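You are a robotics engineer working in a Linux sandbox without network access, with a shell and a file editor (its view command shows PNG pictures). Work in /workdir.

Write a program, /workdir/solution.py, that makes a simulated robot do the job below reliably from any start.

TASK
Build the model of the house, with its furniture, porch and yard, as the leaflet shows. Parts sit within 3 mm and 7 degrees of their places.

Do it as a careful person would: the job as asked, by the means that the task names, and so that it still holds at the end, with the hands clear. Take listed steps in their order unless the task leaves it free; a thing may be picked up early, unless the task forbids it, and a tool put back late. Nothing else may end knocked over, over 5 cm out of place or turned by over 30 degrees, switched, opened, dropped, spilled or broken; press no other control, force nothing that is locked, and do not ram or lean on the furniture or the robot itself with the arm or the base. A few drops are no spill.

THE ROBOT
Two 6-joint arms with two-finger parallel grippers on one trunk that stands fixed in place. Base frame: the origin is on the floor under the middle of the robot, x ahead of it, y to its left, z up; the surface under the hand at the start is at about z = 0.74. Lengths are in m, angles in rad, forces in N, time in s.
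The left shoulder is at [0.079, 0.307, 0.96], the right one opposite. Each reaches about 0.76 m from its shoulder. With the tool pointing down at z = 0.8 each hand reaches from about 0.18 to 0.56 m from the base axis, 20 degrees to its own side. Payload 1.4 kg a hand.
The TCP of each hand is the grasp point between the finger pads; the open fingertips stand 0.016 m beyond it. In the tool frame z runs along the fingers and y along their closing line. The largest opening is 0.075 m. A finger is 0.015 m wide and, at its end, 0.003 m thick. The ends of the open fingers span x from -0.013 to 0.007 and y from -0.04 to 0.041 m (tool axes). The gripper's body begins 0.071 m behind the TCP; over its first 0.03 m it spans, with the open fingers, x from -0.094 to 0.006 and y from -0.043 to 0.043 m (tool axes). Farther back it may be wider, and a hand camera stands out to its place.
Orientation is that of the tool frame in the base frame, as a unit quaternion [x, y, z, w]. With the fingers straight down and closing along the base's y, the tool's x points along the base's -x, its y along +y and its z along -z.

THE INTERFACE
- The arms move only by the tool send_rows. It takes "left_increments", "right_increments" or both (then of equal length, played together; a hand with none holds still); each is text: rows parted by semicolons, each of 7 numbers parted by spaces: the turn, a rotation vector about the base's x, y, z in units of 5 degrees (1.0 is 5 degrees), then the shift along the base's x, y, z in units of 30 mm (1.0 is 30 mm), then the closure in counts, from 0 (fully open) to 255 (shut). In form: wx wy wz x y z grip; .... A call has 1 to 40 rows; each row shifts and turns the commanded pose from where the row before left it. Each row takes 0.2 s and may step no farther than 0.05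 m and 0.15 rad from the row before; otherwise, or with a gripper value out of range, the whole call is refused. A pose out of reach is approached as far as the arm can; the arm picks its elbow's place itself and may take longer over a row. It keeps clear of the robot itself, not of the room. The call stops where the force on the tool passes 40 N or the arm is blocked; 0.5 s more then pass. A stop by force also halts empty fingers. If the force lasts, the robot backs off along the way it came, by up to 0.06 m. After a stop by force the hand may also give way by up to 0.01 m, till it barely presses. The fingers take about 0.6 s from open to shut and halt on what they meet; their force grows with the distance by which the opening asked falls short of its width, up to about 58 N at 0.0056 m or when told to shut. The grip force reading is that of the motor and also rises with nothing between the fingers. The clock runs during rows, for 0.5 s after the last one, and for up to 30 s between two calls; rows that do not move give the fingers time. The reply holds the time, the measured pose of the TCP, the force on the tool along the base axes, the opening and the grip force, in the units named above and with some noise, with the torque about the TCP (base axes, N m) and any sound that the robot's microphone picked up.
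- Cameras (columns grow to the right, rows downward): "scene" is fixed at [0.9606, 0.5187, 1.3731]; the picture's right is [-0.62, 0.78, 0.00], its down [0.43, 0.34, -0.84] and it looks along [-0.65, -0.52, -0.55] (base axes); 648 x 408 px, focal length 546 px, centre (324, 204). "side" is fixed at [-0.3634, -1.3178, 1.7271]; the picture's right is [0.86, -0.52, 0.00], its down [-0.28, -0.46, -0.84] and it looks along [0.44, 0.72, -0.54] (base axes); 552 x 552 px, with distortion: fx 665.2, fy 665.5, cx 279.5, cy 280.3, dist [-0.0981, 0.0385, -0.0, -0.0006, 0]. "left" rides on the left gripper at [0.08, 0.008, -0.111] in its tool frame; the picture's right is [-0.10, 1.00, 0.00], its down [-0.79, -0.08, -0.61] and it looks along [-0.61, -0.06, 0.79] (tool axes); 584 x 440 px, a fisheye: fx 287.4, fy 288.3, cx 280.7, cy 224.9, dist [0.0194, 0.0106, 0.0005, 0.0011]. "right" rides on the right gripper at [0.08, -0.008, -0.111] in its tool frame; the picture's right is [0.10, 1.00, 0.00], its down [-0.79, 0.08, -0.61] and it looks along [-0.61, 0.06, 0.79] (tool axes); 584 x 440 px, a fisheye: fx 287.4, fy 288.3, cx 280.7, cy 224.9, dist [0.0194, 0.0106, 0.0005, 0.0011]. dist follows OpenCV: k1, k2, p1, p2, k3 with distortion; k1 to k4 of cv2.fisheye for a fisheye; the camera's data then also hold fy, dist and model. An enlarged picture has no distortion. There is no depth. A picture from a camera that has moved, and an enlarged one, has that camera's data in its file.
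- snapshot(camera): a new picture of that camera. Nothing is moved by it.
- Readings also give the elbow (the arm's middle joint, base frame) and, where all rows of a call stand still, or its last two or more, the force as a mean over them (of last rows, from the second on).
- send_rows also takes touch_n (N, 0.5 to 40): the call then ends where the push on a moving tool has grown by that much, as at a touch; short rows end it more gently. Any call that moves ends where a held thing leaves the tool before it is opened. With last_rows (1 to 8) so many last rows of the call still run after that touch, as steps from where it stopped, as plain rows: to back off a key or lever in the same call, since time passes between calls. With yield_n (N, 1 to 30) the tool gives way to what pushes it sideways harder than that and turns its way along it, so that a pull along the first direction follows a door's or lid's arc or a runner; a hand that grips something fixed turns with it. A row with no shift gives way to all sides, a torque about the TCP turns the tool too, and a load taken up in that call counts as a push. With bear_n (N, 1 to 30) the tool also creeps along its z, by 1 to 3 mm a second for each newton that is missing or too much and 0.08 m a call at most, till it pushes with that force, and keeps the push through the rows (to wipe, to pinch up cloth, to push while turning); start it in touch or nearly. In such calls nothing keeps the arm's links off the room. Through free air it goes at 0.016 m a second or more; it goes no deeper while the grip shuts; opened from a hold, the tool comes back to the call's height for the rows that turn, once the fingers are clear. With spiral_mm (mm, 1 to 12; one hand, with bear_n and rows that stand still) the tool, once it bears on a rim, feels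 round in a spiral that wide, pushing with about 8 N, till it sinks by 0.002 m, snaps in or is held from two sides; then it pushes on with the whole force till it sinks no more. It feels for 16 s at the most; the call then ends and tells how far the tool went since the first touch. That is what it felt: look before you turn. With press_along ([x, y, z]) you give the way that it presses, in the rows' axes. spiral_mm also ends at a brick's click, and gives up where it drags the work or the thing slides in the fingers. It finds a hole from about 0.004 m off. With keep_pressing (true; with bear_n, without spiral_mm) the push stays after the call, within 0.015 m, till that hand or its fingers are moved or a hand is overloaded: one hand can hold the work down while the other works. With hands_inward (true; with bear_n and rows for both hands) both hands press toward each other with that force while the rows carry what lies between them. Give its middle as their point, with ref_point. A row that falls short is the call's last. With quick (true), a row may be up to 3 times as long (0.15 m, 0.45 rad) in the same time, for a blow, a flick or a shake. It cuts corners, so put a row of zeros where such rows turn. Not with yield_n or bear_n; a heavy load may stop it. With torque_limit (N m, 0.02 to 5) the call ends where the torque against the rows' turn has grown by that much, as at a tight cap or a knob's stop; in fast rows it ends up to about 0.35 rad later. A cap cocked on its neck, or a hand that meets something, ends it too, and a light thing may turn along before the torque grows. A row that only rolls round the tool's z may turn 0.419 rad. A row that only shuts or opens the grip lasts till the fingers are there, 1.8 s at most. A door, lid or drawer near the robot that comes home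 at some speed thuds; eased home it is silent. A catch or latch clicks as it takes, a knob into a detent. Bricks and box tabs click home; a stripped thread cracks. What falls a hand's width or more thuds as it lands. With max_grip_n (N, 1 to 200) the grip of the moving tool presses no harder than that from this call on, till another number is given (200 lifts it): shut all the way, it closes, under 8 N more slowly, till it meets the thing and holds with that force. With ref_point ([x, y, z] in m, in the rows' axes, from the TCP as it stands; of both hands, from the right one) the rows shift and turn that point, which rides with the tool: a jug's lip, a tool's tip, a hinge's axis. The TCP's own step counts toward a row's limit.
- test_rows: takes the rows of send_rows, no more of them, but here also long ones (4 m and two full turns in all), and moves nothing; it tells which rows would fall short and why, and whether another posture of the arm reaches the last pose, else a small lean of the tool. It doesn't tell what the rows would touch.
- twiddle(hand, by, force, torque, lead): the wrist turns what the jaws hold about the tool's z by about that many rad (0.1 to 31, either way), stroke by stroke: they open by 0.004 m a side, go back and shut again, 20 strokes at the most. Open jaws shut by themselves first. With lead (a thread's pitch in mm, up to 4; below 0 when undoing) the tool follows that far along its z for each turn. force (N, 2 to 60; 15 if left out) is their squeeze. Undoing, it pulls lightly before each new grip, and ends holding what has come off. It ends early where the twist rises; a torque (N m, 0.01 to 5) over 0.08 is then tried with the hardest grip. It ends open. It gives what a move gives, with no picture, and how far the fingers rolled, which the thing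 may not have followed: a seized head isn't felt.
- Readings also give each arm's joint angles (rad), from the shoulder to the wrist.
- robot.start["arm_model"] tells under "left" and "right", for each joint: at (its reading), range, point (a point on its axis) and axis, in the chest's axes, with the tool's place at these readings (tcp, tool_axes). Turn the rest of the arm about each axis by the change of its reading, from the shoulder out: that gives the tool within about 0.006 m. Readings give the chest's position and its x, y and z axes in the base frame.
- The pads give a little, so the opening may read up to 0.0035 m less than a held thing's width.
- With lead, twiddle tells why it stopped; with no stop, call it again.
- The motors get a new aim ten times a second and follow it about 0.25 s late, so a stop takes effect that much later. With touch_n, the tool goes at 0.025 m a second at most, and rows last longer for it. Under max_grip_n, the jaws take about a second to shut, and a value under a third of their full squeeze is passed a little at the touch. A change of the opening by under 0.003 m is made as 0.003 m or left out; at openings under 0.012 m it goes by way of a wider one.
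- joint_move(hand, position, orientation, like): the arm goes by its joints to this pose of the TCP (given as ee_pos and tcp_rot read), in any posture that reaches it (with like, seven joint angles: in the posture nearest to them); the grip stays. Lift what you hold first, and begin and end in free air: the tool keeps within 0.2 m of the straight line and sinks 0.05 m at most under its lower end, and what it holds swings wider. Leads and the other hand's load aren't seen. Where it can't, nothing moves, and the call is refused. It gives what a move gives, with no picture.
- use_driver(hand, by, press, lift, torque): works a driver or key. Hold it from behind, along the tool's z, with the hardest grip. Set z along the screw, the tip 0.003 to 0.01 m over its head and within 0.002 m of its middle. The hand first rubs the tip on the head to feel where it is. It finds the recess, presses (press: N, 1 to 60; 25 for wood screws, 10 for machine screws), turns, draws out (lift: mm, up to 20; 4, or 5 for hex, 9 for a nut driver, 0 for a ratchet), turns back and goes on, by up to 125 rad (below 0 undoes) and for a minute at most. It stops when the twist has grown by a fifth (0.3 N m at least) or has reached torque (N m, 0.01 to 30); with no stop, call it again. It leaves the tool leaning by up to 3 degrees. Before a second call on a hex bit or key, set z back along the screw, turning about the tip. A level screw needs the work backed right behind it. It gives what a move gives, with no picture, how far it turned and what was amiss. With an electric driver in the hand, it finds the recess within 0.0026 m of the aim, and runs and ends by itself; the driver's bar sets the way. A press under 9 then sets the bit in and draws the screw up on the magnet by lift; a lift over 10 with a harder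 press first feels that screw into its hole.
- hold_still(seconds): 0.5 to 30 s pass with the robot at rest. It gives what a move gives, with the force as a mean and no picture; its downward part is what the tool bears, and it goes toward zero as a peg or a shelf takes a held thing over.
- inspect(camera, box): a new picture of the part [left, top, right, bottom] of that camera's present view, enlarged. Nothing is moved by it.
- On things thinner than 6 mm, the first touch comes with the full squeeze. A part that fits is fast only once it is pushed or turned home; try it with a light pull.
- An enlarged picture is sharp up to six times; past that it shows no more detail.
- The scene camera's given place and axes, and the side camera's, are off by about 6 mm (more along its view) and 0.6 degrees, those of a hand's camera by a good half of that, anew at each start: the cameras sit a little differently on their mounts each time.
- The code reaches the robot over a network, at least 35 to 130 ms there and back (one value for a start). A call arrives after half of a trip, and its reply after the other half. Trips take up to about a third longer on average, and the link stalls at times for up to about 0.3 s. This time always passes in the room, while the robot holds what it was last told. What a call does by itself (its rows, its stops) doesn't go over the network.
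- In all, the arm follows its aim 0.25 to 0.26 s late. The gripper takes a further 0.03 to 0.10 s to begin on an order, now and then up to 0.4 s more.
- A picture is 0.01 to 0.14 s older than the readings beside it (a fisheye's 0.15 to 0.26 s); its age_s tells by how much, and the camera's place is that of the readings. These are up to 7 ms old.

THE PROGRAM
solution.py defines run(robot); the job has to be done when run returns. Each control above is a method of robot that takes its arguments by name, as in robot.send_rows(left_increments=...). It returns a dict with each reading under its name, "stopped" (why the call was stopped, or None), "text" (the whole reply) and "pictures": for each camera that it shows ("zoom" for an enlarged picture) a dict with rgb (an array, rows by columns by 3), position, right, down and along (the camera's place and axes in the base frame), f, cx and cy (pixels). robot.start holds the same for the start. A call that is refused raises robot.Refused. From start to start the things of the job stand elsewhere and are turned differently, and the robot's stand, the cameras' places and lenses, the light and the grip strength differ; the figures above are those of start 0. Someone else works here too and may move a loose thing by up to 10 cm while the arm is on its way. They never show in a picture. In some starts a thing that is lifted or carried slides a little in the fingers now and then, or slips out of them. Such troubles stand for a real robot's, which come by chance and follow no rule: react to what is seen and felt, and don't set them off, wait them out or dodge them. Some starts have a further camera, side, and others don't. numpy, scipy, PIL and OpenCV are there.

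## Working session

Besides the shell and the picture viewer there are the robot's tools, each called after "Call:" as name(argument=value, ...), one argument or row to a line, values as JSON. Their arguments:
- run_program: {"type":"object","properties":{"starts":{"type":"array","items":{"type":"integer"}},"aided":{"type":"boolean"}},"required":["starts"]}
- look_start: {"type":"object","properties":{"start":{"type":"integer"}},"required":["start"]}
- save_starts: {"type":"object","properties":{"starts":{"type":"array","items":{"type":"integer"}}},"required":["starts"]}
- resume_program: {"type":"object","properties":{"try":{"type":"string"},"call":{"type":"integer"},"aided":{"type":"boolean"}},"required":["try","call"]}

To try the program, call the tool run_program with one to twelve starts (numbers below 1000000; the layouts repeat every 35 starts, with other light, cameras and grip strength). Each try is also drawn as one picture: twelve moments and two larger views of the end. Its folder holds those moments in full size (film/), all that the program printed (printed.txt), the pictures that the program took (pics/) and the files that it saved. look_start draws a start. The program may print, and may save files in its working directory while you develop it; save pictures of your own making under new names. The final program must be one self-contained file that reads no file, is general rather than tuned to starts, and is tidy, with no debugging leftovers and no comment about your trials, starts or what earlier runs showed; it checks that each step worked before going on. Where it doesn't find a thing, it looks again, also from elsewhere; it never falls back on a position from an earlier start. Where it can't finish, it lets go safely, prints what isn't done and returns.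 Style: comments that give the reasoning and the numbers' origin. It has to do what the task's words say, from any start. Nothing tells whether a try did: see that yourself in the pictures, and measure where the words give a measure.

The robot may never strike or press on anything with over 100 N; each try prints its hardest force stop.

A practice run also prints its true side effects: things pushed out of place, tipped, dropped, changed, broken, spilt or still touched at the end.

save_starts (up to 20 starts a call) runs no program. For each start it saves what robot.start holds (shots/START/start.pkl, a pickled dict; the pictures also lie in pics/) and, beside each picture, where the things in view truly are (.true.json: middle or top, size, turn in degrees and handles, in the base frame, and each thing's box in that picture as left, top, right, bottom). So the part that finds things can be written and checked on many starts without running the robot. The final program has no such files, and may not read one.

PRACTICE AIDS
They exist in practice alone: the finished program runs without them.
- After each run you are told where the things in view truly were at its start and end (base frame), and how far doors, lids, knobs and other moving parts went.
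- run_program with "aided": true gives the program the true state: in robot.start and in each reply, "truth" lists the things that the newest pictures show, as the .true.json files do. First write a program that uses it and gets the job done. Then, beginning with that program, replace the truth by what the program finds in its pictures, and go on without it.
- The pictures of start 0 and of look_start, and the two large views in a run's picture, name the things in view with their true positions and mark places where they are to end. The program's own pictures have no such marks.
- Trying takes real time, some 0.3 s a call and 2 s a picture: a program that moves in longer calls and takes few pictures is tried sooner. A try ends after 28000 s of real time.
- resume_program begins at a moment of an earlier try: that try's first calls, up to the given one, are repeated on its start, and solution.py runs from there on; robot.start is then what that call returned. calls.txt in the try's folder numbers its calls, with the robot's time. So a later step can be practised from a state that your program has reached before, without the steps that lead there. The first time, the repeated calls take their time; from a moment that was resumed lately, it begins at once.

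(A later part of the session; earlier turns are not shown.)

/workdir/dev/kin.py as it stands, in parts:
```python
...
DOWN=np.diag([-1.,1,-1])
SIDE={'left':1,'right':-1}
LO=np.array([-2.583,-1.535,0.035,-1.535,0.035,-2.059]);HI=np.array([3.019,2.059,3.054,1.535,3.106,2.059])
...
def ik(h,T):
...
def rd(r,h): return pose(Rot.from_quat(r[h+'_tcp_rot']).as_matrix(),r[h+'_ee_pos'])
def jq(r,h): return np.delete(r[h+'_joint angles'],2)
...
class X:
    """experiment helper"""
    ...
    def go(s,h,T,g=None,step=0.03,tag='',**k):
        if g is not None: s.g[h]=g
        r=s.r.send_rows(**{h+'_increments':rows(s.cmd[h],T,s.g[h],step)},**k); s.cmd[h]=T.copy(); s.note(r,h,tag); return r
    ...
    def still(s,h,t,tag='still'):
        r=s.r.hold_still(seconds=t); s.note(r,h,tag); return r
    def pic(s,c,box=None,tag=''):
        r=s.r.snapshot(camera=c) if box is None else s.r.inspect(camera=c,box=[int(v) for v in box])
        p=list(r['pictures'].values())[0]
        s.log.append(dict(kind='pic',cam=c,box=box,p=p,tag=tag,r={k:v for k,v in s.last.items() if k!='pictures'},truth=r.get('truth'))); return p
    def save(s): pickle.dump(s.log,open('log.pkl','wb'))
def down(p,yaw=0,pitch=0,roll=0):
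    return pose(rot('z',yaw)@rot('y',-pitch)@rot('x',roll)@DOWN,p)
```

View /workdir/v/a.png

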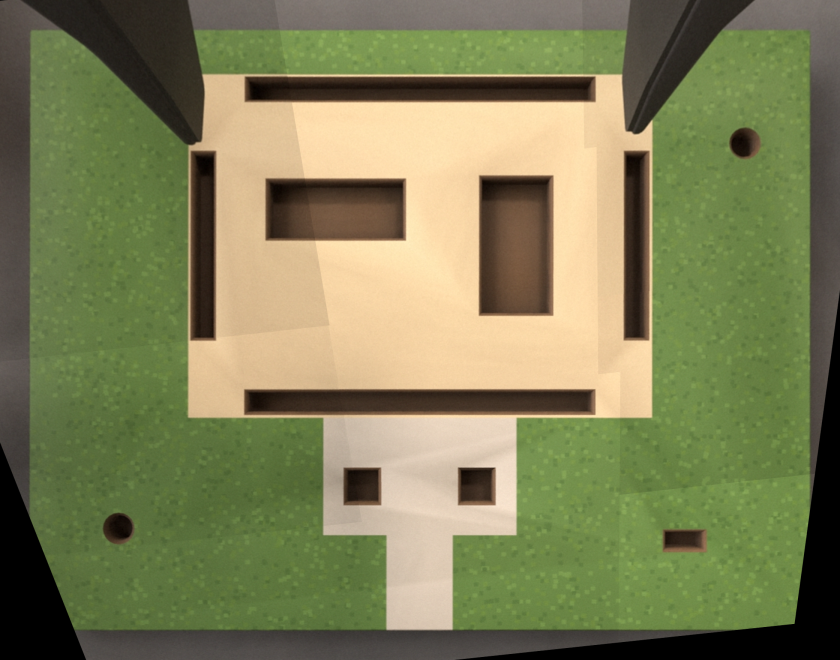

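```bash
cd /workdir/dev
cat > a_geom.py <<'EOF'
import itertools

import cv2
import numpy as np
from scipy.spatial import ConvexHull
from scipy.spatial.transform import Rotation

MM = 1e-3
DEG = np.pi / 180
UP = np.array([0.0, 0.0, 1.0])


# ----------------------------------------------------------------------------------------------
# Poses are 4 x 4 matrices. A small change of pose is six numbers: a turn, then a shift.
# ----------------------------------------------------------------------------------------------

def turn(vector):
    return cv2.Rodrigues(np.array(vector, float))[0]


def rot(axis, degrees):
    return turn(np.eye(3)['xyz'.index(axis)] * degrees * DEG)


def rotvec(R):
    return Rotation.from_matrix(R[:3, :3]).as_rotvec()


def pose(R=None, p=(0, 0, 0)):
    T = np.eye(4)
    T[:3, 3] = p
    if R is not None:
        T[:3, :3] = R
    return T


def inv(T):
    return pose(T[:3, :3].T, -T[:3, :3].T @ T[:3, 3])


def apply(T, points):
    return np.asarray(points) @ T[:3, :3].T + T[:3, 3]


def shifted(T, shift):
    return pose(T[:3, :3], T[:3, 3] + shift)


def raised(T, height):
    return shifted(T, UP * height)


def nudged(T, change):
    """T turned about its own origin and shifted, both in the outer axes."""
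    return pose(turn(change[:3]) @ T[:3, :3], T[:3, 3] + change[3:])


def difference(T, origin):
    """The change that nudges origin to T."""
    return np.r_[rotvec(T[:3, :3] @ origin[:3, :3].T), T[:3, 3] - origin[:3, 3]]


def unit(v):
    return v / np.maximum(np.linalg.norm(v, axis=-1, keepdims=True), 1e-12)


def skew(v):
    return np.array([[0, -v[2], v[1]], [v[2], 0, -v[0]], [-v[1], v[0], 0]])


def heading(T):
    return np.degrees(np.arctan2(T[1, 0], T[0, 0]))


def lean(T):
    return np.degrees(np.arccos(np.clip(T[2, 2], -1, 1)))


# ----------------------------------------------------------------------------------------------
# Shapes: unions of convex solids plus painted lines. They are written in mm and kept in metres.
# ----------------------------------------------------------------------------------------------

class Solid:
    """The convex hull of some points, in one colour."""

    def __init__(self, points, colour=None):
        points = np.array(points, float) * MM
        hull = ConvexHull(points)
        planes, face_of = [], []
        for equation in hull.equations:
            same = [i for i, p in enumerate(planes) if np.abs(p - equation).max() < 1e-6]
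            if not same:
                planes.append(equation)
            face_of.append(same[0] if same else len(planes) - 1)
        self.colour = colour
        self.planes = np.array(planes)
        self.corners = points[hull.vertices]
        self.triangles = points[hull.simplices]
        self.edges = []
        for i, neighbours in enumerate(hull.neighbors):
            for j in neighbours:
                if j > i and face_of[i] != face_of[j]:
                    a, b = np.intersect1d(hull.simplices[i], hull.simplices[j])
                    self.edges.append((points[a], points[b], planes[face_of[i]][:3], planes[face_of[j]][:3]))


def rectangle(x, y, z, centre=(0, 0)):
    return [(centre[0] + a * x / 2, centre[1] + b * y / 2, z) for a, b in ((-1, -1), (1, -1), (1, 1), (-1, 1))]


def circle(diameter, z, centre=(0, 0), n=16):
    angles = np.arange(n) * 2 * np.pi / n
    return [(centre[0] + diameter / 2 * np.cos(a), centre[1] + diameter / 2 * np.sin(a), z) for a in angles]


def box(x, y, z, colour=None):
    """A box from its (low, high) along each axis; a single number is a width about zero."""
    spans = [(-s / 2, s / 2) if np.isscalar(s) else s for s in (x, y, z)]
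    return Solid(list(itertools.product(*spans)), colour)


def outline(points, normal=UP, closed=True):
    """Painted lines or the rim of a hole, on a face with this normal."""
    points = np.array(points, float) * MM
    ends = zip(points, np.roll(points, -1, 0)) if closed else zip(points[:-1], points[1:])
    return [(a, b, np.array(normal, float), np.array(normal, float)) for a, b in ends]


class Shape:
    def __init__(self, solids, lines=()):
        self.solids = solids
        self.corners = np.vstack([s.corners for s in solids])
        self.low, self.high = self.corners.min(0), self.corners.max(0)
        self.middle = (self.low + self.high) / 2
        self.radius = np.linalg.norm(self.corners - self.middle, axis=1).max()
        self.planes = np.vstack([s.planes for s in solids])
        self.first = np.cumsum([0] + [len(s.planes) for s in solids[:-1]])
        edges = [e for s in solids for e in s.edges]
        self.edges = np.array(edges + list(lines))
        self.painted = np.arange(len(self.edges)) >= len(edges)
        self._samples, self._skins = {}, {}

    def distance(self, points):
        """Signed distance of points; beyond corners it is on the small, safe side."""
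        heights = points @ self.planes[:, :3].T + self.planes[:, 3]
        return np.maximum.reduceat(heights, self.first, axis=1).min(1)

    def cast(self, origin, rays):
        """Where origin + t * ray first meets the shape: t (inf for a miss) and the solid's number."""
        slope = rays @ self.planes[:, :3].T
        slope[np.abs(slope) < 1e-12] = 1e-12
        t = -(self.planes[:, :3] @ origin + self.planes[:, 3]) / slope
        enter = np.maximum.reduceat(np.where(slope < 0, t, -np.inf), self.first, axis=1)
        leave = np.minimum.reduceat(np.where(slope > 0, t, np.inf), self.first, axis=1)
        enter[(enter > leave) | (enter < 0)] = np.inf
        return enter.min(1), enter.argmin(1)

    def edge_samples(self, spacing):
        """Points along the edges: place, direction, the two faces' normals and 'is painted'."""
        spacing = 2.0 ** np.round(np.log2(spacing))
        if spacing not in self._samples:
            a, b = self.edges[:, 0], self.edges[:, 1]
            length = np.linalg.norm(b - a, axis=1)
            count = np.round(length / spacing).astype(int).clip(length > 0.3 * spacing, None)
            which = np.repeat(np.arange(len(a)), count)
            along = np.concatenate([(np.arange(n) + 0.5) / n for n in count if n])
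            points = a[which] + along[:, None] * (b - a)[which]
            n1, n2, painted = self.edges[which, 2], self.edges[which, 3], self.painted[which]
            # Where two solids join flush there is no edge to be seen: the face runs on beyond it.
            keep = np.ones(len(points), bool)
            for n, m in ((n1, n2), (n2, n1)):
                onward = unit(m - n * (m * n).sum(1, keepdims=True))
                beyond = points + 0.2 * MM * onward
                keep &= (self.distance(beyond - 0.05 * MM * n) > 0) | (self.distance(beyond + 0.05 * MM * n) < 0)
            keep |= painted
            self._samples[spacing] = tuple(v[keep] for v in (points, unit(b - a)[which], n1, n2, painted))
        return self._samples[spacing]

    def skin(self, spacing):
        """Points all over the surface, for collision checks."""
        if spacing not in self._skins:
            points = []
            for a, b, c in np.vstack([s.triangles for s in self.solids]):
                n = int(np.ceil(max(np.linalg.norm(e) for e in (b - a, c - a, c - b)) / spacing))
                i, j = np.nonzero(np.add.outer(np.arange(n + 1), np.arange(n + 1)) <= n)
                points.append(a + np.outer(i / n, b - a) + np.outer(j / n, c - a))
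            points = np.vstack([self.corners] + points)
            points = points[self.distance(points) > -0.1 * MM]
            cells = np.round(points / spacing).astype(int)
            self._skins[spacing] = np.vstack([self.corners, points[np.unique(cells, axis=0, return_index=True)[1]]])
        return self._skins[spacing]


class Body:
    """Something with a pose: a part, a fixture, a hand or a camera."""

    def __init__(self, shape, T, name=''):
        self.shape, self.T, self.name = shape, T, name

    @property
    def middle(self):
        return apply(self.T, self.shape.middle)

    def distance(self, points):
        return self.shape.distance(apply(inv(self.T), points))

    def cast(self, origin, rays):
        """As Shape.cast, in the outer frame; rays that pass wide are sorted out first."""
        t, solid = np.full(len(rays), np.inf), np.zeros(len(rays), int)
        near = np.linalg.norm(np.cross(unit(rays), self.middle - origin), axis=1) < self.shape.radius
        if near.any():
            t[near], solid[near] = self.shape.cast(apply(inv(self.T), origin), rays[near] @ self.T[:3, :3])
        return t, solid

EOF
cat > c_fit.py <<'EOF'

# ----------------------------------------------------------------------------------------------
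# Measuring: the edges of known shapes are fitted to the pictures. Cameras and things are
# adjusted together, so what counts (a part against its hole) doesn't rest on the arm's readings.
# ----------------------------------------------------------------------------------------------

class View:
    """A picture, with the Body that stands for its camera (x right, y down, z along)."""

    def __init__(self, picture, camera):
        self.camera = camera
        self.rgb = np.asarray(picture['rgb'])
        self.image = cv2.GaussianBlur(self.rgb.astype(np.float32), (0, 0), 0.8)
        self.size = np.array(self.rgb.shape[1::-1])
        self.f = np.array([picture['f'], picture.get('fy', picture['f'])], float)
        self.centre = np.array([picture['cx'], picture['cy']], float) - 0.5
        self.lens, self.dist = picture.get('model'), picture.get('dist')
        self.blockers = []

    def pixels(self, rays):
        """Directions in the camera's axes to pixels."""
        xy, z = rays[..., :2], rays[..., 2:]
        if self.lens == 'fisheye':
            r = np.maximum(np.linalg.norm(xy, axis=-1, keepdims=True), 1e-12)
            a = np.arctan2(r, z)
            xy = xy / r * a * np.polyval([*self.dist[::-1], 1], a * a)
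        else:
            xy = xy / np.maximum(z, 1e-6)
            if self.lens:
                k1, k2, p1, p2, k3 = self.dist
                x, y = xy[..., :1], xy[..., 1:]
                r2 = np.minimum(x * x + y * y, 1.0)
                xy = xy * (1 + r2 * (k1 + r2 * (k2 + r2 * k3))) + np.concatenate(
                    [2 * p1 * x * y + p2 * (r2 + 2 * x * x), p1 * (r2 + 2 * y * y) + 2 * p2 * x * y], -1)
        return xy * self.f + self.centre

    def project(self, points):
        return self.pixels(apply(inv(self.camera.T), points))

    def rays(self, pixels):
        """Pixels to unit directions in the base frame."""
        xy = (np.asarray(pixels, float) - self.centre) / self.f
        if self.lens == 'fisheye':
            r = np.maximum(np.linalg.norm(xy, axis=-1, keepdims=True), 1e-12)
            a = r
            for _ in range(5):
                a = r / np.polyval([*self.dist[::-1], 1], a * a)
            local = np.concatenate([xy / r * np.sin(a), np.cos(a)], -1)
        else:
            local = np.concatenate([xy, np.ones_like(xy[..., :1])], -1)
            for _ in range(4 if self.lens else 0):
                local[..., :2] += (pixels - self.pixels(local)) / self.f
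        return unit(local) @ self.camera.T[:3, :3].T

    def on_plane(self, pixels, height):
        rays, eye = self.rays(pixels), self.camera.T[:3, 3]
        return eye + rays * (height - eye[2]) / np.minimum(rays[..., 2:], -1e-3)

    def inside(self, pixels, margin=2):
        ok = np.all((pixels >= margin) & (pixels <= self.size - 1 - margin), axis=-1)
        if self.lens == 'fisheye':  # its corners are black beyond about 315 px
            ok &= np.linalg.norm(pixels - self.centre, axis=-1) < 305
        return ok

    def sample(self, pixels):
        flat = pixels.reshape(len(pixels), -1, 2).astype(np.float32)
        colours = cv2.remap(self.image, flat, None, cv2.INTER_LINEAR, borderMode=cv2.BORDER_REPLICATE)
        return colours.reshape(*pixels.shape[:-1], 3)

    def hidden(self, points, others):
        """Which of these points the other bodies or the robot's own hands cover."""
        eye = self.camera.T[:3, 3]
        covered = np.zeros(len(points), bool)
        limit = 1 - 0.3 * MM / np.linalg.norm(points - eye, axis=1)
        riding = [Body(shape, holder.T @ T) for shape, holder, T in self.blockers]
        for other in [*others, *riding]:
            covered |= other.cast(eye, points - eye)[0] < limit
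        return covered


def visible_edges(view, body, others, spacing=6, margin=2):
    """The edge points of a body that this view should show: place and direction in the body's frame."""
    eye = apply(inv(body.T), view.camera.T[:3, 3])
    pixel = max(np.linalg.norm(eye - body.shape.middle), 0.08) / view.f[0]
    points, along, n1, n2, painted = body.shape.edge_samples(max(spacing * pixel, 0.5 * MM))
    sight = unit(eye - points)
    c1, c2 = (n1 * sight).sum(1), (n2 * sight).sum(1)
    crease = (np.minimum(c1, c2) > 0) & ((n1 * n2).sum(1) < 0.8)
    ok = np.where(painted, c1 > 0.15, (c1 * c2 < 0) | crease) & (np.abs((along * sight).sum(1)) < 0.97)
    ok[ok] = view.inside(view.project(apply(body.T, points[ok])), margin)
    if ok.any():
        ok[ok] = ~view.hidden(apply(body.T, points[ok]), [body] + [o for o in others if o is not body])
    return points[ok], along[ok]


class Matches:
    """For each visible edge point of a body, the strongest steps of colour found across it."""

    def __init__(self, view, body, others, reach, spacing=6):
        self.view, self.body = view, body
        self.points, along = visible_edges(view, body, others, spacing)
        self.count = len(self.points)
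        if not self.count:
            return
        T = inv(view.camera.T) @ body.T
        ray = unit(apply(T, self.points))
        self.across = unit(np.cross(ray, along @ T[:3, :3].T))
        # Pixels per radian across the edge, so that all below is in pixels for any lens.
        at = view.pixels(ray)
        tangent = unit(view.pixels(ray + 1e-4 * np.cross(self.across, ray)) - at)
        normal = np.c_[-tangent[:, 1], tangent[:, 0]]
        self.scale = ((view.pixels(ray + 1e-4 * self.across) - at) * normal).sum(1) / 1e-4
        offsets = np.arange(-np.ceil(reach) - 2, np.ceil(reach) + 3)
        grid = (at[:, None, None] + offsets[:, None, None] * normal[:, None, None]
                + np.array([-2, 0, 2])[:, None] * tangent[:, None, None])
        profile = view.sample(grid).mean(2)
        # Steps in dark places count for more, as they do for the eye.
        gain = 1 / np.sqrt((profile[:, 1:-1].mean(2) + 40) / 160)
        step = np.linalg.norm(profile[:, 2:] - profile[:, :-2], axis=2) / 2 * gain
        left, mid, right = step[:, :-2], step[:, 1:-1], step[:, 2:]
        peak = np.where((mid > left) & (mid >= right), mid, 0)
        best = np.argsort(-peak, axis=1)[:, :4]
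        left, mid, right, peak = (np.take_along_axis(v, best, 1) for v in (left, mid, right, peak))
        self.offsets = offsets[2:-2][best] + 0.5 * (left - right) / np.minimum(left - 2 * mid + right, -1e-6)
        self.strength = peak ** 2 / (peak ** 2 + 8.0 ** 2) * (peak / (peak.max(1, keepdims=True) + 1e-6)) ** 0.5

    def terms(self, blur):
        """Each point's distance from its likely step (px), its weight, and its derivatives."""
        camera = self.view.camera.T
        world = apply(self.body.T, self.points)
        sight = world - camera[:3, 3]
        normal = self.across @ camera[:3, :3].T * (self.scale / np.linalg.norm(sight, axis=1))[:, None]
        gap = (sight * normal).sum(1)[:, None] - self.offsets
        share = self.strength * np.exp(-0.5 * (gap / blur) ** 2)
        total = share.sum(1)
        residual = (share * gap).sum(1) / (total + 1e-9)
        by_body = np.c_[np.cross(world - self.body.T[:3, 3], normal), normal]
        by_camera = -np.c_[np.cross(sight, normal), normal]
        return residual, total / (total + 0.15), by_body, by_camera

    def support(self, blur=1.5):
        """The share of the edge points that have a clear step right on them."""
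        return float(self.terms(blur)[1].mean()) if self.count else 0.0


class Prior:
    """The belief that body stands at T in the frame of anchor (or of the robot), give or take."""

    def __init__(self, body, T, turn_deg, shift_mm, anchor=None, axes=None):
        self.body, self.T, self.anchor = body, T.copy(), anchor
        spread = np.r_[np.broadcast_to(turn_deg, 3) * DEG, np.broadcast_to(shift_mm, 3) * MM]
        self.root = np.diag(1 / spread) @ np.kron(np.eye(2), np.eye(3) if axes is None else axes.T)

    def terms(self):
        frame = self.anchor.T if self.anchor else np.eye(4)
        root = self.root @ np.kron(np.eye(2), frame[:3, :3].T)
        by_anchor = -np.eye(6)
        by_anchor[3:, :3] = skew(self.body.T[:3, 3] - frame[:3, 3])
        return root @ difference(self.body.T, frame @ self.T), root, root @ by_anchor


def adjust(matches, priors, blurs):
    """Gauss-Newton over all bodies that have a prior. Returns their covariance, in that order."""
    free = list(dict.fromkeys(p.body for p in priors))
    slot = {body: slice(6 * i, 6 * i + 6) for i, body in enumerate(free)}
    for blur in blurs:
        H, g = np.zeros((6 * len(free),) * 2), np.zeros(6 * len(free))
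        blocks = []
        for m in matches:
            residual, weight, by_body, by_camera = m.terms(blur)
            # Neighbouring points share their errors, so many of them count as no more than 60.
            w = np.sqrt(weight * min(1, 60 / m.count)) / max(0.5 * blur, 0.5)
            blocks.append((residual * w, [(m.body, by_body * w[:, None]), (m.view.camera, by_camera * w[:, None])]))
        for p in priors:
            residual, by_body, by_anchor = p.terms()
            blocks.append((residual, [(p.body, by_body), (p.anchor, by_anchor)]))
        for residual, parts in blocks:
            parts = [(slot[body], J) for body, J in parts if body in slot]
            for i, J in parts:
                g[i] += J.T @ residual
                for k, K in parts:
                    H[i, k] += J.T @ K
        step = -np.linalg.solve(H, g)
        for body in free:
            body.T = nudged(body.T, step[slot[body]])
    covariance = np.linalg.inv(H)
    return {body: covariance[slot[body], slot[body]] for body in free}


def fit(pairs, others, priors, reaches=(10, 5, 3), spacing=6):
    """Fit the (view, body) pairs, searching ever nearer. Returns the last matches and covariances."""
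    for reach in reaches:
        matches = [Matches(view, body, others, reach, spacing) for view, body in pairs]
        blurs = np.geomspace(max(reach / 2, 1.5), max(reach / 5, 1.0), 5)
        covariance = adjust([m for m in matches if m.count], priors, blurs)
    return matches, covariance

EOF
cat > b_parts.py <<'EOF'
HOUSE_Y = 28
def base_shape():
    lines = outline(rectangle(154.4, 114.4, 0, (0, 28)))
    for c in ((0, -24), (0, 80)):
        lines += outline(rectangle(116.6, 8.5, 0, c))
    for c in ((-72, 28), (72, 28)):
        lines += outline(rectangle(8.5, 63, 0, c))
    lines += outline(rectangle(46.6, 20.6, 0, (-28, 40))) + outline(rectangle(24.6, 46.6, 0, (32, 28)))
    for c in ((-19, -52), (19, -52)):
        lines += outline(rectangle(12.5, 12.5, 0, c))
    for c in ((-101, -66), (108, 62)):
        lines += outline(circle(10, 0, c, 8))
    lines += outline(rectangle(14.3, 7.3, 0, (88, -70)))
    for s in (-1, 1):
        lines += outline([(32.1 * s, -29, 0), (32.1 * s, -68.2, 0), (11 * s, -68.2, 0), (11 * s, -100, 0)], closed=False)
    return Shape([box(260, 200, (-22, 0), 'green')], lines)
EOF
cat > tools.py <<'EOF'
import pickle,json,glob,sys
np.set_printoptions(precision=3,suppress=True,linewidth=160)
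def campose(p):
    R=np.c_[p['right'],p['down'],p['along']]; u,_,v=np.linalg.svd(R); return pose(u@v,p['position'])
def draw(view,bodies,others=None,scale=2,crop=None,col=(255,0,255),sp=3):
    im=cv2.resize(view.rgb,None,fx=scale,fy=scale,interpolation=cv2.INTER_CUBIC)
    for b in bodies:
        P,_=visible_edges(view,b,bodies if others is None else others,sp)
        for u in (view.project(apply(b.T,P))+.5)*scale-.5: cv2.circle(im,tuple(np.round(u*16).astype(int)),12,col,-1,cv2.LINE_AA,4)
    if crop is not None: im=im[int(crop[1]*scale):int(crop[3]*scale),int(crop[0]*scale):int(crop[2]*scale)]
    return im
def show(ims,cols=3,name='a'):
    h=max(i.shape[0] for i in ims); w=max(i.shape[1] for i in ims); rows=-(-len(ims)//cols)
    o=np.zeros((h*rows,w*min(cols,len(ims)),3),np.uint8)
    for k,i in enumerate(ims): o[k//cols*h:k//cols*h+i.shape[0],k%cols*w:k%cols*w+i.shape[1]]=i
    cv2.imwrite(f'/workdir/v/{name}.png',o[...,::-1])
def pics(run):
    L=pickle.load(open(glob.glob(f'/workdir/runs/{run:03d}_*/log.pkl')[0],'rb')); return [e for e in L if e['kind']=='pic']
def d6(d): return np.r_[d[:3]/DEG,d[3:]/MM].round(2)
EOF
cat > t1.py <<'EOF'
from kin import fk,ik,jq,rd
for f in ['a_geom','b_parts','c_fit','tools']: exec(open(f+'.py').read())
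E=pics(6)
base=Body(base_shape(),pose(rot('z',-90),(0.345,-0.05,0.771)))
ims=[];corr=np.eye(4)
for e in E[:20]:
    T0=campose(e['p']); cam=Body(None,T0@corr); v=View(e['p'],cam)
    m,c=fit([(v,base)],[],[Prior(cam,T0,5,15)],(30,20,10,5,3) if e['box'] is None else (30,10,5,3))
    corr=inv(T0)@cam.T if m[0].support()>.6 else corr
    Tt=rd(e['r'],'right'); 
    print(jq(e['r'],'right'),'sup %.2f'%m[0].support(),'cam',d6(difference(cam.T,T0)),'tcp',d6(difference(cam.T@inv(T0)@Tt,Tt))[3:],'sd',d6(np.sqrt(np.diag(c[cam])))[[0,3,5]])
    ims.append(draw(v,[base],scale=1))
show([ims[i] for i in (0,2,4,6,8,18)])
EOF
time python3 t1.py
```

```text
[0.695 0.614 1.213 1.307 1.573 0.171] sup 0.84 cam [-1.91  3.2  -0.1   9.82 -4.22  1.18] tcp [ 3.63 -8.06 -3.89] sd [0.21 1.32 0.57]
[0.607 0.742 1.045 1.48  1.473 0.595] sup 0.82 cam [-1.51  3.21 -0.02 10.74 -2.68  1.3 ] tcp [ 3.86 -5.94 -2.19] sd [0.24 1.46 0.43]
[0.641 0.62  1.417 1.119 1.564 0.642] sup 0.80 cam [-1.65  3.5  -0.07 11.45 -5.86  0.83] tcp [ 4.49 -9.22 -3.93] sd [0.16 0.73 0.34]
[ 0.744  0.649  1.368  1.127  1.571 -0.297] sup 0.82 cam [-2.31  3.38 -0.08 10.14 -4.21 -0.08] tcp [ 3.57 -8.83 -4.75] sd [0.15 0.89 0.37]
[ 0.812  0.557  1.522  1.075  1.573 -1.103] sup 0.81 cam [-2.69  3.43  0.01  8.92 -5.07 -5.46] tcp [  2.25 -10.29  -6.43] sd [0.15 0.88 0.44]
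[0.597 0.497 1.613 1.042 1.569 1.463] sup 0.54 cam [ 0.95  4.    1.35 10.53  7.16  0.94] tcp [ 3.96 10.3  -3.77] sd [0.22 0.99 0.58]
[0.733 0.215 2.044 0.38  1.681 0.183] sup 0.84 cam [-2.61  3.35  0.76  9.44 -7.94 -1.7 ] tcp [  5.    -9.34 -10.76] sd [0.11 0.4  0.4 ]
[0.557 0.564 1.553 1.005 1.143 0.033] sup 0.79 cam [-1.38  3.25  0.26 10.   -2.49  2.47] tcp [ 4.01 -4.68 -1.9 ] sd [0.14 0.75 0.43]
[0.885 0.723 1.297 1.279 1.976 0.393] sup 0.77 cam [-2.56  3.25 -0.49 13.32 -5.79  0.71] tcp [  7.39 -11.23  -4.38] sd [0.16 0.64 0.44]
[0.744 0.586 1.045 1.497 1.618 0.218] sup 0.84 cam [-2.17  2.93  0.16  8.04 -2.    0.13] tcp [ 2.25 -6.01 -4.95] sd [0.27 1.87 0.81]
[0.565 0.82  1.105 1.216 1.62  0.04 ] sup 0.80 cam [-1.49  3.69  0.22 10.14 -4.    1.87] tcp [ 2.68 -6.7  -3.39] sd [0.15 0.86 0.35]
[0.77  0.305 1.93  0.927 1.616 0.243] sup 0.74 cam [-2.32  3.38 -0.09 12.04 -4.53  1.8 ] tcp [ 5.38 -9.23 -3.62] sd [0.19 0.61 0.74]
[0.658 0.628 1.435 1.091 1.606 0.649] sup 0.80 cam [-1.72  3.37  0.24 11.11 -5.3   0.66] tcp [ 4.52 -8.33 -4.06] sd [0.15 0.63 0.33]
[0.595 0.859 0.939 1.471 1.494 0.578] sup 0.82 cam [-1.43  3.3  -0.06 11.52 -3.4   0.71] tcp [ 4.45 -6.54 -2.92] sd [0.19 1.18 0.28]
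[0.595 0.859 0.939 1.471 1.494 0.578] sup 0.82 cam [-1.61  3.56 -0.02 12.85 -2.14  1.37] tcp [ 5.21 -5.6  -2.53] sd [0.12 0.65 0.34]
[0.595 0.859 0.939 1.471 1.494 0.578] sup 0.86 cam [-2.15  4.21 -0.3  15.9  -0.23 -0.83] tcp [ 6.87 -5.17 -5.39] sd [0.15 0.85 0.51]
[0.595 0.859 0.939 1.471 1.494 0.578] sup 0.78 cam [-1.36  3.2  -0.02 10.54 -3.5   0.88] tcp [ 3.69 -6.45 -2.64] sd [0.15 0.8  0.54]
[0.595 0.859 0.939 1.471 1.494 0.578] sup 0.84 cam [-1.78  5.18  0.03 19.96 -1.96 -1.25] tcp [ 8.76 -5.76 -6.71] sd [0.19 0.86 0.32]
[0.595 0.859 0.939 1.471 1.494 0.578] sup 0.85 cam [-1.34  3.46 -0.04 12.31 -3.97 -0.34] tcp [ 4.91 -6.89 -4.11] sd [0.23 0.93 0.19]
[0.595 0.859 0.939 1.471 1.494 0.578] sup 0.85 cam [-1.41  2.84 -0.11  9.52 -3.54 -1.06] tcp [ 3.47 -6.68 -4.23] sd [0.22 0.64 0.4 ]
real	0m2.278s
user	0m2.168s
sys	0m0.178s
```

View /workdir/v/a.png

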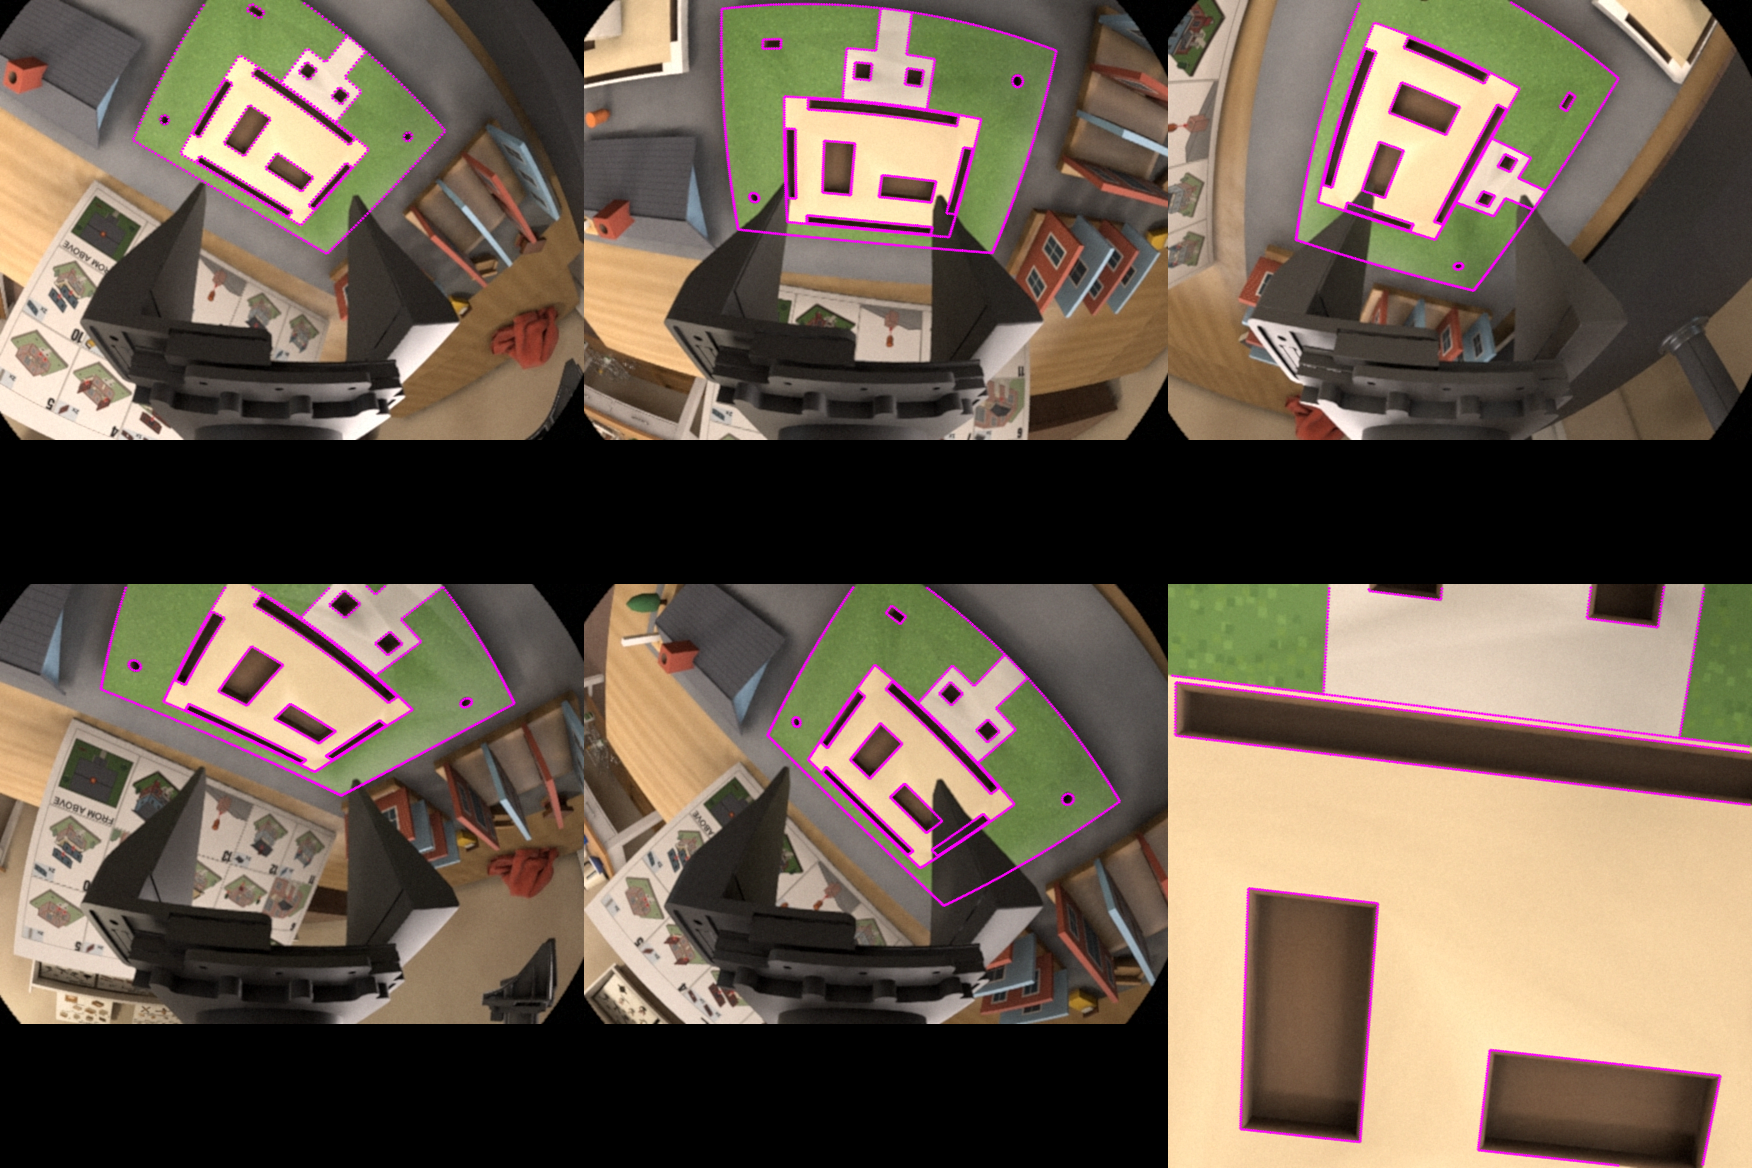

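```bash
cd /workdir/dev; cat >> kin.py <<'EOF'
CAM={h:pose(np.c_[[-0.1*s,0.995,0],[-0.787,-0.078*s,-0.611],[-0.608,-0.06*s,0.791]],(0.0805,0.008*s,-0.1105)) for h,s in SIDE.items()}
def ok(h,T,m=0.06):
    q=ik(h,T); return q is not None and np.all(q>LO+m) and np.all(q<HI-m) and q[2]>0.5
def lookpose(h,P,dist,az,el):
    R=rot('z',az)@rot('y',-(90-el-18))@DOWN
    d=rot('z',az)@np.array([np.cos(np.radians(el)),0,-np.sin(np.radians(el))])
    return pose(R,np.array(P)-d*dist-R@CAM[h][:3,3])
def pix(x,h,P,off=(0,0)):
    c=apply(inv(rd(x.last,h)@CAM[h]),P); r=np.hypot(c[0],c[1]); a=np.arctan2(r,c[2])
    return np.array([280.7,224.9])+c[:2]/r*a*287.4+off
def zbox(c,w):
    u=np.clip(c[0]-w/2,0,584-w); v=np.clip(c[1]-w*.375,0,440-w*.75); return (u,v,u+w,v+w*.75)
EOF
cat > e2.py <<'EOF'
def run(robot):
    x=X(robot)
    def views(h,name,P,specs,w):
        for dist,az,el in specs:
            T=lookpose(h,P,dist,az,el)
            if not ok(h,T) or T[2,3]<0.865: print('skip',name,dist,az,el,ik(h,T),T[:3,3]); continue
            x.go(h,T,step=0.04,tag=name); x.still(h,0.5); x.pic(h,tag=name)
            if w: x.pic(h,zbox(pix(x,h,P,(0,15)),w),tag=name+'z')
    h='right'
    views(h,'base',(0.345,-0.05,0.77),[(0.26,30,70),(0.25,80,60),(0.25,-10,70),(0.25,40,45)],0)
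    views(h,'floor',(0.24,-0.30,0.77),[(0.24,0,85),(0.24,70,55),(0.24,-70,55)],230)
    views(h,'roof',(0.41,-0.31,0.78),[(0.24,0,80),(0.25,0,45),(0.25,-75,45),(0.25,75,45)],230)
    views(h,'sign',(0.24,-0.44,0.785),[(0.22,-80,40),(0.2,-30,55),(0.22,-110,50)],170)
    views(h,'tree',(0.345,-0.45,0.785),[(0.22,-70,40),(0.2,0,55)],170)
    views(h,'col',(0.44,-0.44,0.785),[(0.22,-70,40),(0.2,-10,50)],170)
    views(h,'pot',(0.325,-0.31,0.76),[(0.22,-70,50),(0.22,70,50)],100)
    x.go(h,down((0.3,-0.35,0.97),0))
    h='left'
    views(h,'base',(0.345,-0.05,0.77),[(0.26,-45,60),(0.25,-80,60),(0.25,-10,55),(0.25,-50,45)],0)
    views(h,'long',(0.27,0.2,0.79),[(0.24,-20,80),(0.25,-80,45),(0.24,30,50),(0.24,-30,50)],260)
    views(h,'short',(0.44,0.2,0.79),[(0.24,-20,70),(0.25,-75,45),(0.24,45,50),(0.24,0,45)],260)
    for n,P in [('table',(0.239,0.363,0.764)),('sofa',(0.326,0.317,0.764)),('bed',(0.409,0.365,0.764)),('porch',(0.511,0.358,0.761))]:
        views(h,n,P,[(0.24,0,65),(0.24,70,45),(0.24,-70,45)],110)
    # the left gripper, seen by the right camera
    for yaw,g in [(0,0),(-90,0),(-90,255),(-135,128)]:
        TL=down((0.36,0.10,0.93),yaw)
        x.go('left',TL,g=g); x.still('left',1); x.pic('left',tag='own')
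        x.pic('left',(160,130,420,325),tag='ownz')
        T=lookpose('right',(0.36,0.10,1.0),0.34,85,8)
        print(ok('right',T),ik('right',T),T[:3,3])
        if yaw==0: x.go('right',T); x.still('right',1)
        x.pic('right',tag='grip'); x.pic('right',(180,0,380,267),tag='gripz')
    x.save()
EOF
cat kin.py e2.py > ../solution.py; python3 -c "
from kin import *
T=lookpose('right',(0.36,0.10,1.0),0.34,85,8);print(ok('right',T),ik('right',T),T)
T=lookpose('right',(0.36,0.10,0.97),0.34,75,10);print(ok('right',T),ik('right',T),T)
for y in (0,-90,-135): print(ik('left',down((0.36,0.10,0.93),y)))
"
```

```text
True [ 0.25897835 -0.15687585  1.87388856  0.81667343  0.56338167 -0.88218843] [[-0.03820656 -0.9961947   0.07833506  0.33441753]
 [-0.43670301  0.08715574  0.89537386 -0.10061928]
 [-0.89879405  0.         -0.43837115  1.07123176]
 [ 0.          0.          0.          1.        ]]
True [ 0.39827532 -0.397879    2.16813481  0.51490155  0.79891966 -0.54395172] [[-0.12150818 -0.96592583  0.22852365  0.30064428]
 [-0.45347471  0.25881905  0.85286188 -0.09060892]
 [-0.88294759  0.         -0.46947156  1.04824105]
 [ 0.          0.          0.          1.        ]]
[0.52662727 0.50005829 1.39574921 1.24578515 1.57079633 0.52662727]
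[ 0.68281831  0.45449106  1.46332365  1.22377794  1.57079633 -0.88797802]
[ 0.7099922   0.32953858  1.63865129  1.17340279  1.57079633 -1.64620229]
```

Call:
run_program(
  starts=[1],
)

```text
start 1: the program ran to its end; ended at 195 s after 183 calls; force stops 0; side effects: none; picture: runs/007_start1/film.png
truly, at the start (base frame, m): model lawn base middle [0.345, -0.05, 0.76], turned -90.0 degrees; brick doorway wall middle [0.245, 0.2, 0.788], turned -90.0 degrees; long brick wall middle [0.335, 0.2, 0.788], turned -90.0 degrees; short brick wall middle [0.44, 0.135, 0.788], turned 0.0 degrees; short brick wall middle [0.44, 0.225, 0.788], turned 0.0 degrees; long blue wall middle [0.2, 0.2, 0.788], turned -90.0 degrees; long blue wall middle [0.29, 0.2, 0.788], turned -90.0 degrees; short blue wall middle [0.44, 0.18, 0.788], turned 0.0 degrees; short blue wall middle [0.44, 0.27, 0.788], turned 0.0 degrees; tiny dining table middle [0.239, 0.363, 0.764], turned -140.0 degrees; tiny sofa middle [0.326, 0.317, 0.764], turned -44.0 degrees; tiny bed middle [0.409, 0.365, 0.764], turned 16.0 degrees; porch column middle [0.47, -0.44, 0.785], turned -90.0 degrees; porch column middle [0.26, -0.44, 0.785], turned -90.0 degrees; porch roof middle [0.511, 0.358, 0.761], turned -127.0 degrees; model tree middle [0.369, -0.461, 0.782], turned -140.0 degrees
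truly, at the end (base frame, m): model lawn base middle [0.345, -0.05, 0.76], turned -90.0 degrees; brick doorway wall middle [0.245, 0.2, 0.788], turned -90.0 degrees; long brick wall middle [0.335, 0.2, 0.788], turned -90.0 degrees; short brick wall middle [0.44, 0.135, 0.788], turned 0.0 degrees; short brick wall middle [0.44, 0.225, 0.788], turned 0.0 degrees; long blue wall middle [0.2, 0.2, 0.788], turned -90.0 degrees; long blue wall middle [0.29, 0.2, 0.788], turned -90.0 degrees; short blue wall middle [0.44, 0.18, 0.788], turned 0.0 degrees; short blue wall middle [0.44, 0.27, 0.788], turned 0.0 degrees; tiny dining table middle [0.239, 0.363, 0.764], turned -140.0 degrees; tiny sofa middle [0.326, 0.317, 0.764], turned -44.0 degrees; tiny bed middle [0.409, 0.365, 0.764], turned 16.0 degrees; porch column middle [0.47, -0.44, 0.785], turned -90.0 degrees; porch column middle [0.26, -0.44, 0.785], turned -90.0 degrees; porch roof middle [0.511, 0.358, 0.761], turned -127.0 degrees; model tree middle [0.369, -0.461, 0.782], turned -140.0 degrees
2 12.8  2. ] deg [-11.89  -1.1  -31.84] F [0.3, 0.0, 0.8] op 0.075 0.1 None
bed left t 157.3 err mm [12.3  9.4  4.4] deg [  7.86   8.58 -28.3 ] F [-2.0, -2.0, 0.1] op 0.075 0.1 None
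still left t 158.4 err mm [12.4  9.3  4.4] deg [  7.9    8.44 -28.18] F [-1.0, -0.6, -0.4] op 0.075 0.0 None
porch left t 160.8 err mm [-3.2 37.  -4. ] deg [-11.56   1.08 -49.74] F [-9.1, -1.0, -2.9] op 0.075 0.1 None
still left t 161.9 err mm [-3.  36.8 -3.7] deg [-11.43   1.08 -49.84] F [-4.3, -0.9, -1.1] op 0.075 0.1 None
porch left t 165.1 err mm [-29.6  29.7  -3. ] deg [ -5.91   4.79 -51.55] F [2.8, 1.0, -0.2] op 0.075 0.0 None
still left t 166.2 err mm [-29.7  29.7  -3.1] deg [ -6.     4.76 -51.71] F [2.3, 0.6, -0.1] op 0.075 0.0 None
porch left t 171.3 err mm [-25.1  11.7   1.5] deg [  6.71   1.12 -28.55] F [-1.5, -0.9, -0.9] op 0.075 0.1 None
still left t 172.3 err mm [-25.1  11.7   1.5] deg [  6.71   1.12 -28.55] F [-1.8, -0.5, -0.1] op 0.075 0.0 None
 left t 175.6 err mm [-26.7  12.5   1. ] deg [-12.28   6.72 -25.96] F [-3.9, 1.1, -0.8] op 0.075 0.1 None
still left t 177.1 err mm [-26.5  12.6   1. ] deg [-12.28   6.61 -25.96] F [-1.7, 1.2, -0.2] op 0.075 0.0 None
True [ 0.25897835 -0.15687585  1.87388856  0.81667343  0.56338167 -0.88218843] [ 0.33441753 -0.10061928  1.07123176]
 right t 180.6 err mm [  7.6 -38.5 -22.3] deg [-15.89 -31.13  31.87] F [1.6, -0.3, 0.8] op 0.075 0.0 None
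still right t 182.2 err mm [  7.7 -38.7 -22.3] deg [-15.97 -31.13  31.7 ] F [0.2, 0.2, 0.5] op 0.075 0.0 None
 left t 186.0 err mm [-26.3  12.9  -1.3] deg [  7.13  12.7  -25.4 ] F [4.6, -4.0, 1.2] op 0.075 0.1 None
still left t 187.6 err mm [-26.5  12.9  -0.8] deg [  6.96  12.7  -25.56] F [1.2, -1.3, 0.6] op 0.075 0.0 None
True [ 0.25897835 -0.15687585  1.87388856  0.81667343  0.56338167 -0.88218843] [ 0.33441753 -0.10061928  1.07123176]
 left t 189.0 err mm [-26.4  13.   -0.2] deg [  6.96  12.37 -25.72] F [-0.4, 1.3, -1.5] op 0.0 38.7 None
still left t 190.6 err mm [-26.3  13.   -0.2] deg [  6.8   12.37 -25.73] F [-1.6, 0.6, -0.5] op 0.0 38.7 None
True [ 0.25897835 -0.15687585  1.87388856  0.81667343  0.56338167 -0.88218843] [ 0.33441753 -0.10061928  1.07123176]
 left t 192.9 err mm [-26.5  13.5  -0.4] deg [ 13.74   4.06 -25.49] F [2.8, -3.1, 1.6] op 0.037 0.1 None
still left t 194.5 err mm [-26.8  13.4  -0.6] deg [ 13.7    4.17 -25.49] F [1.7, -1.6, -0.7] op 0.037 0.0 None
True [ 0.25897835 -0.15687585  1.87388856  0.81667343  0.56338167 -0.88218843] [ 0.33441753 -0.10061928  1.07123176]
```

```bash
cd /workdir; d=$(ls -d runs/* | tail -1); echo $d; grep -v still $d/printed.txt | cut -c1-110 | awk '{print}' | grep -E "skip|True|False" 
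```

```text
runs/007_start1
skip pot 0.22 -70 50 [0.14247145 0.04850014 2.27201041 0.73839402 1.94619197 1.34848805] [ 0.32383675 -0.28341
skip pot 0.22 70 50 [-0.20942806  0.0097721   2.31147305  0.76417251  1.19075338 -1.42035098] [ 0.30880166 -0.
skip table 0.24 -70 45 [-0.77328473 -0.12364335  2.38416578  1.08779928  1.14422806 -2.03994079] [0.21512923 0
True [ 0.25897835 -0.15687585  1.87388856  0.81667343  0.56338167 -0.88218843] [ 0.33441753 -0.10061928  1.071
True [ 0.25897835 -0.15687585  1.87388856  0.81667343  0.56338167 -0.88218843] [ 0.33441753 -0.10061928  1.071
True [ 0.25897835 -0.15687585  1.87388856  0.81667343  0.56338167 -0.88218843] [ 0.33441753 -0.10061928  1.071
True [ 0.25897835 -0.15687585  1.87388856  0.81667343  0.56338167 -0.88218843] [ 0.33441753 -0.10061928  1.071
```

```bash
cd /workdir/dev; grep -v still ../runs/007_start1/printed.txt | cut -c1-80 | awk 'NR>3 && NR<22'; cat > t2.py <<'EOF'
for f in ['a_geom','b_parts','c_fit','tools']: exec(open(f+'.py').read())
E=pics(7)
print([(i,e['tag']) for i,e in enumerate(E)])
idx=[int(a) for a in sys.argv[1:]]
ims=[]
for i in idx:
    im=E[i]['p']['rgb'].copy(); cv2.putText(im,str(i),(5,20),0,.7,(255,255,0),2); ims.append(im)
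show(ims)
EOF
python3 t2.py 5 7 9 11 13 15 17 19 21 23 25 27 | tail -1
```

```text
base right t 14.0 err mm [ 2.1 -0.7 -0.8] deg [-0.66  0.11 -0.48] F [3.2, 1.4, 0
floor right t 17.7 err mm [0.4 2.1 0.2] deg [ 0.14 -0.14  0.21] F [-2.3, 0.8, 2.
floor right t 22.2 err mm [ 2.9 -0.3  1.4] deg [-0.21 -0.3   0.19] F [3.7, 0.8, 
floor right t 26.1 err mm [ -8.1 -32.3   0.4] deg [ 0.27 -0.14 86.09] F [0.6, -0
roof right t 30.3 err mm [-19.5 -30.5  -3.7] deg [31.03 -5.22 71.98] F [-7.2, 1.
roof right t 33.4 err mm [-27.4 -28.7  -1.7] deg [-14.03  -2.52  77.6 ] F [3.7, 
roof right t 37.9 err mm [-27.6 -28.7  -2. ] deg [-6.49 12.52 77.61] F [-3.8, -2
roof right t 43.2 err mm [-23.1  10.9  -1. ] deg [ -7.22 -11.97  24.75] F [-1.9,
sign right t 49.3 err mm [18.6 20.2  5.3] deg [-4.79 17.22 64.21] F [1.2, -0.5, 
sign right t 53.0 err mm [16.7 20.3  2.9] deg [-1.81 -0.75 66.79] F [-3.3, 2.3, 
sign right t 57.5 err mm [16.1 20.5  2.4] deg [ 1.01  6.5  66.38] F [-2.5, -0.6,
tree right t 61.1 err mm [14.6 19.   4. ] deg [-7.56 16.69 63.59] F [3.8, 0.3, 1
tree right t 65.4 err mm [16.7 21.5  3.6] deg [-1.   -1.28 66.58] F [-2.8, 2.0, 
col right t 69.7 err mm [15.2 20.6  4.2] deg [-7.61 16.32 64.26] F [-1.8, -0.2, 
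col right t 73.6 err mm [16.7 21.2  3.8] deg [-7.000e+00 -4.000e-02  6.656e+01] 
skip pot 0.22 -70 50 [0.14247145 0.04850014 2.27201041 0.73839402 1.94619197 1.3
skip pot 0.22 70 50 [-0.20942806  0.0097721   2.31147305  0.76417251  1.19075338
 right t 76.8 err mm [15.6 21.2  0.6] deg [19.04 -1.33 63.8 ] F [-3.6, 0.5, -1.7
[(0, 'base'), (1, 'base'), (2, 'base'), (3, 'base'), (4, 'floor'), (5, 'floorz'), (6, 'floor'), (7, 'floorz'), (8, 'floor'), (9, 'floorz'), (10, 'roof'), (11, 'roofz'), (12, 'roof'), (13, 'roofz'), (14, 'roof'), (15, 'roofz'), (16, 'roof'), (17, 'roofz'), (18, 'sign'), (19, 'signz'), (20, 'sign'), (21, 'signz'), (22, 'sign'), (23, 'signz'), (24, 'tree'), (25, 'treez'), (26, 'tree'), (27, 'treez'), (28, 'col'), (29, 'colz'), (30, 'col'), (31, 'colz'), (32, 'base'), (33, 'base'), (34, 'base'), (35, 'base'), (36, 'long'), (37, 'longz'), (38, 'long'), (39, 'longz'), (40, 'long'), (41, 'longz'), (42, 'long'), (43, 'longz'), (44, 'short'), (45, 'shortz'), (46, 'short'), (47, 'shortz'), (48, 'short'), (49, 'shortz'), (50, 'short'), (51, 'shortz'), (52, 'table'), (53, 'tablez'), (54, 'table'), (55, 'tablez'), (56, 'sofa'), (57, 'sofaz'), (58, 'sofa'), (59, 'sofaz'), (60, 'sofa'), (61, 'sofaz'), (62, 'bed'), (63, 'bedz'), (64, 'bed'), (65, 'bedz'), (66, 'bed'), (67, 'bedz'), (68, 'porch'), (69, 'porchz'), (70, 'porch'), (71, 'porchz'), (72, 'porch'), (73, 'porchz'), (74, 'own'), (75, 'ownz'), (76, 'grip'), (77, 'gripz'), (78, 'own'), (79, 'ownz'), (80, 'grip'), (81, 'gripz'), (82, 'own'), (83, 'ownz'), (84, 'grip'), (85, 'gripz'), (86, 'own'), (87, 'ownz'), (88, 'grip'), (89, 'gripz')]
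```

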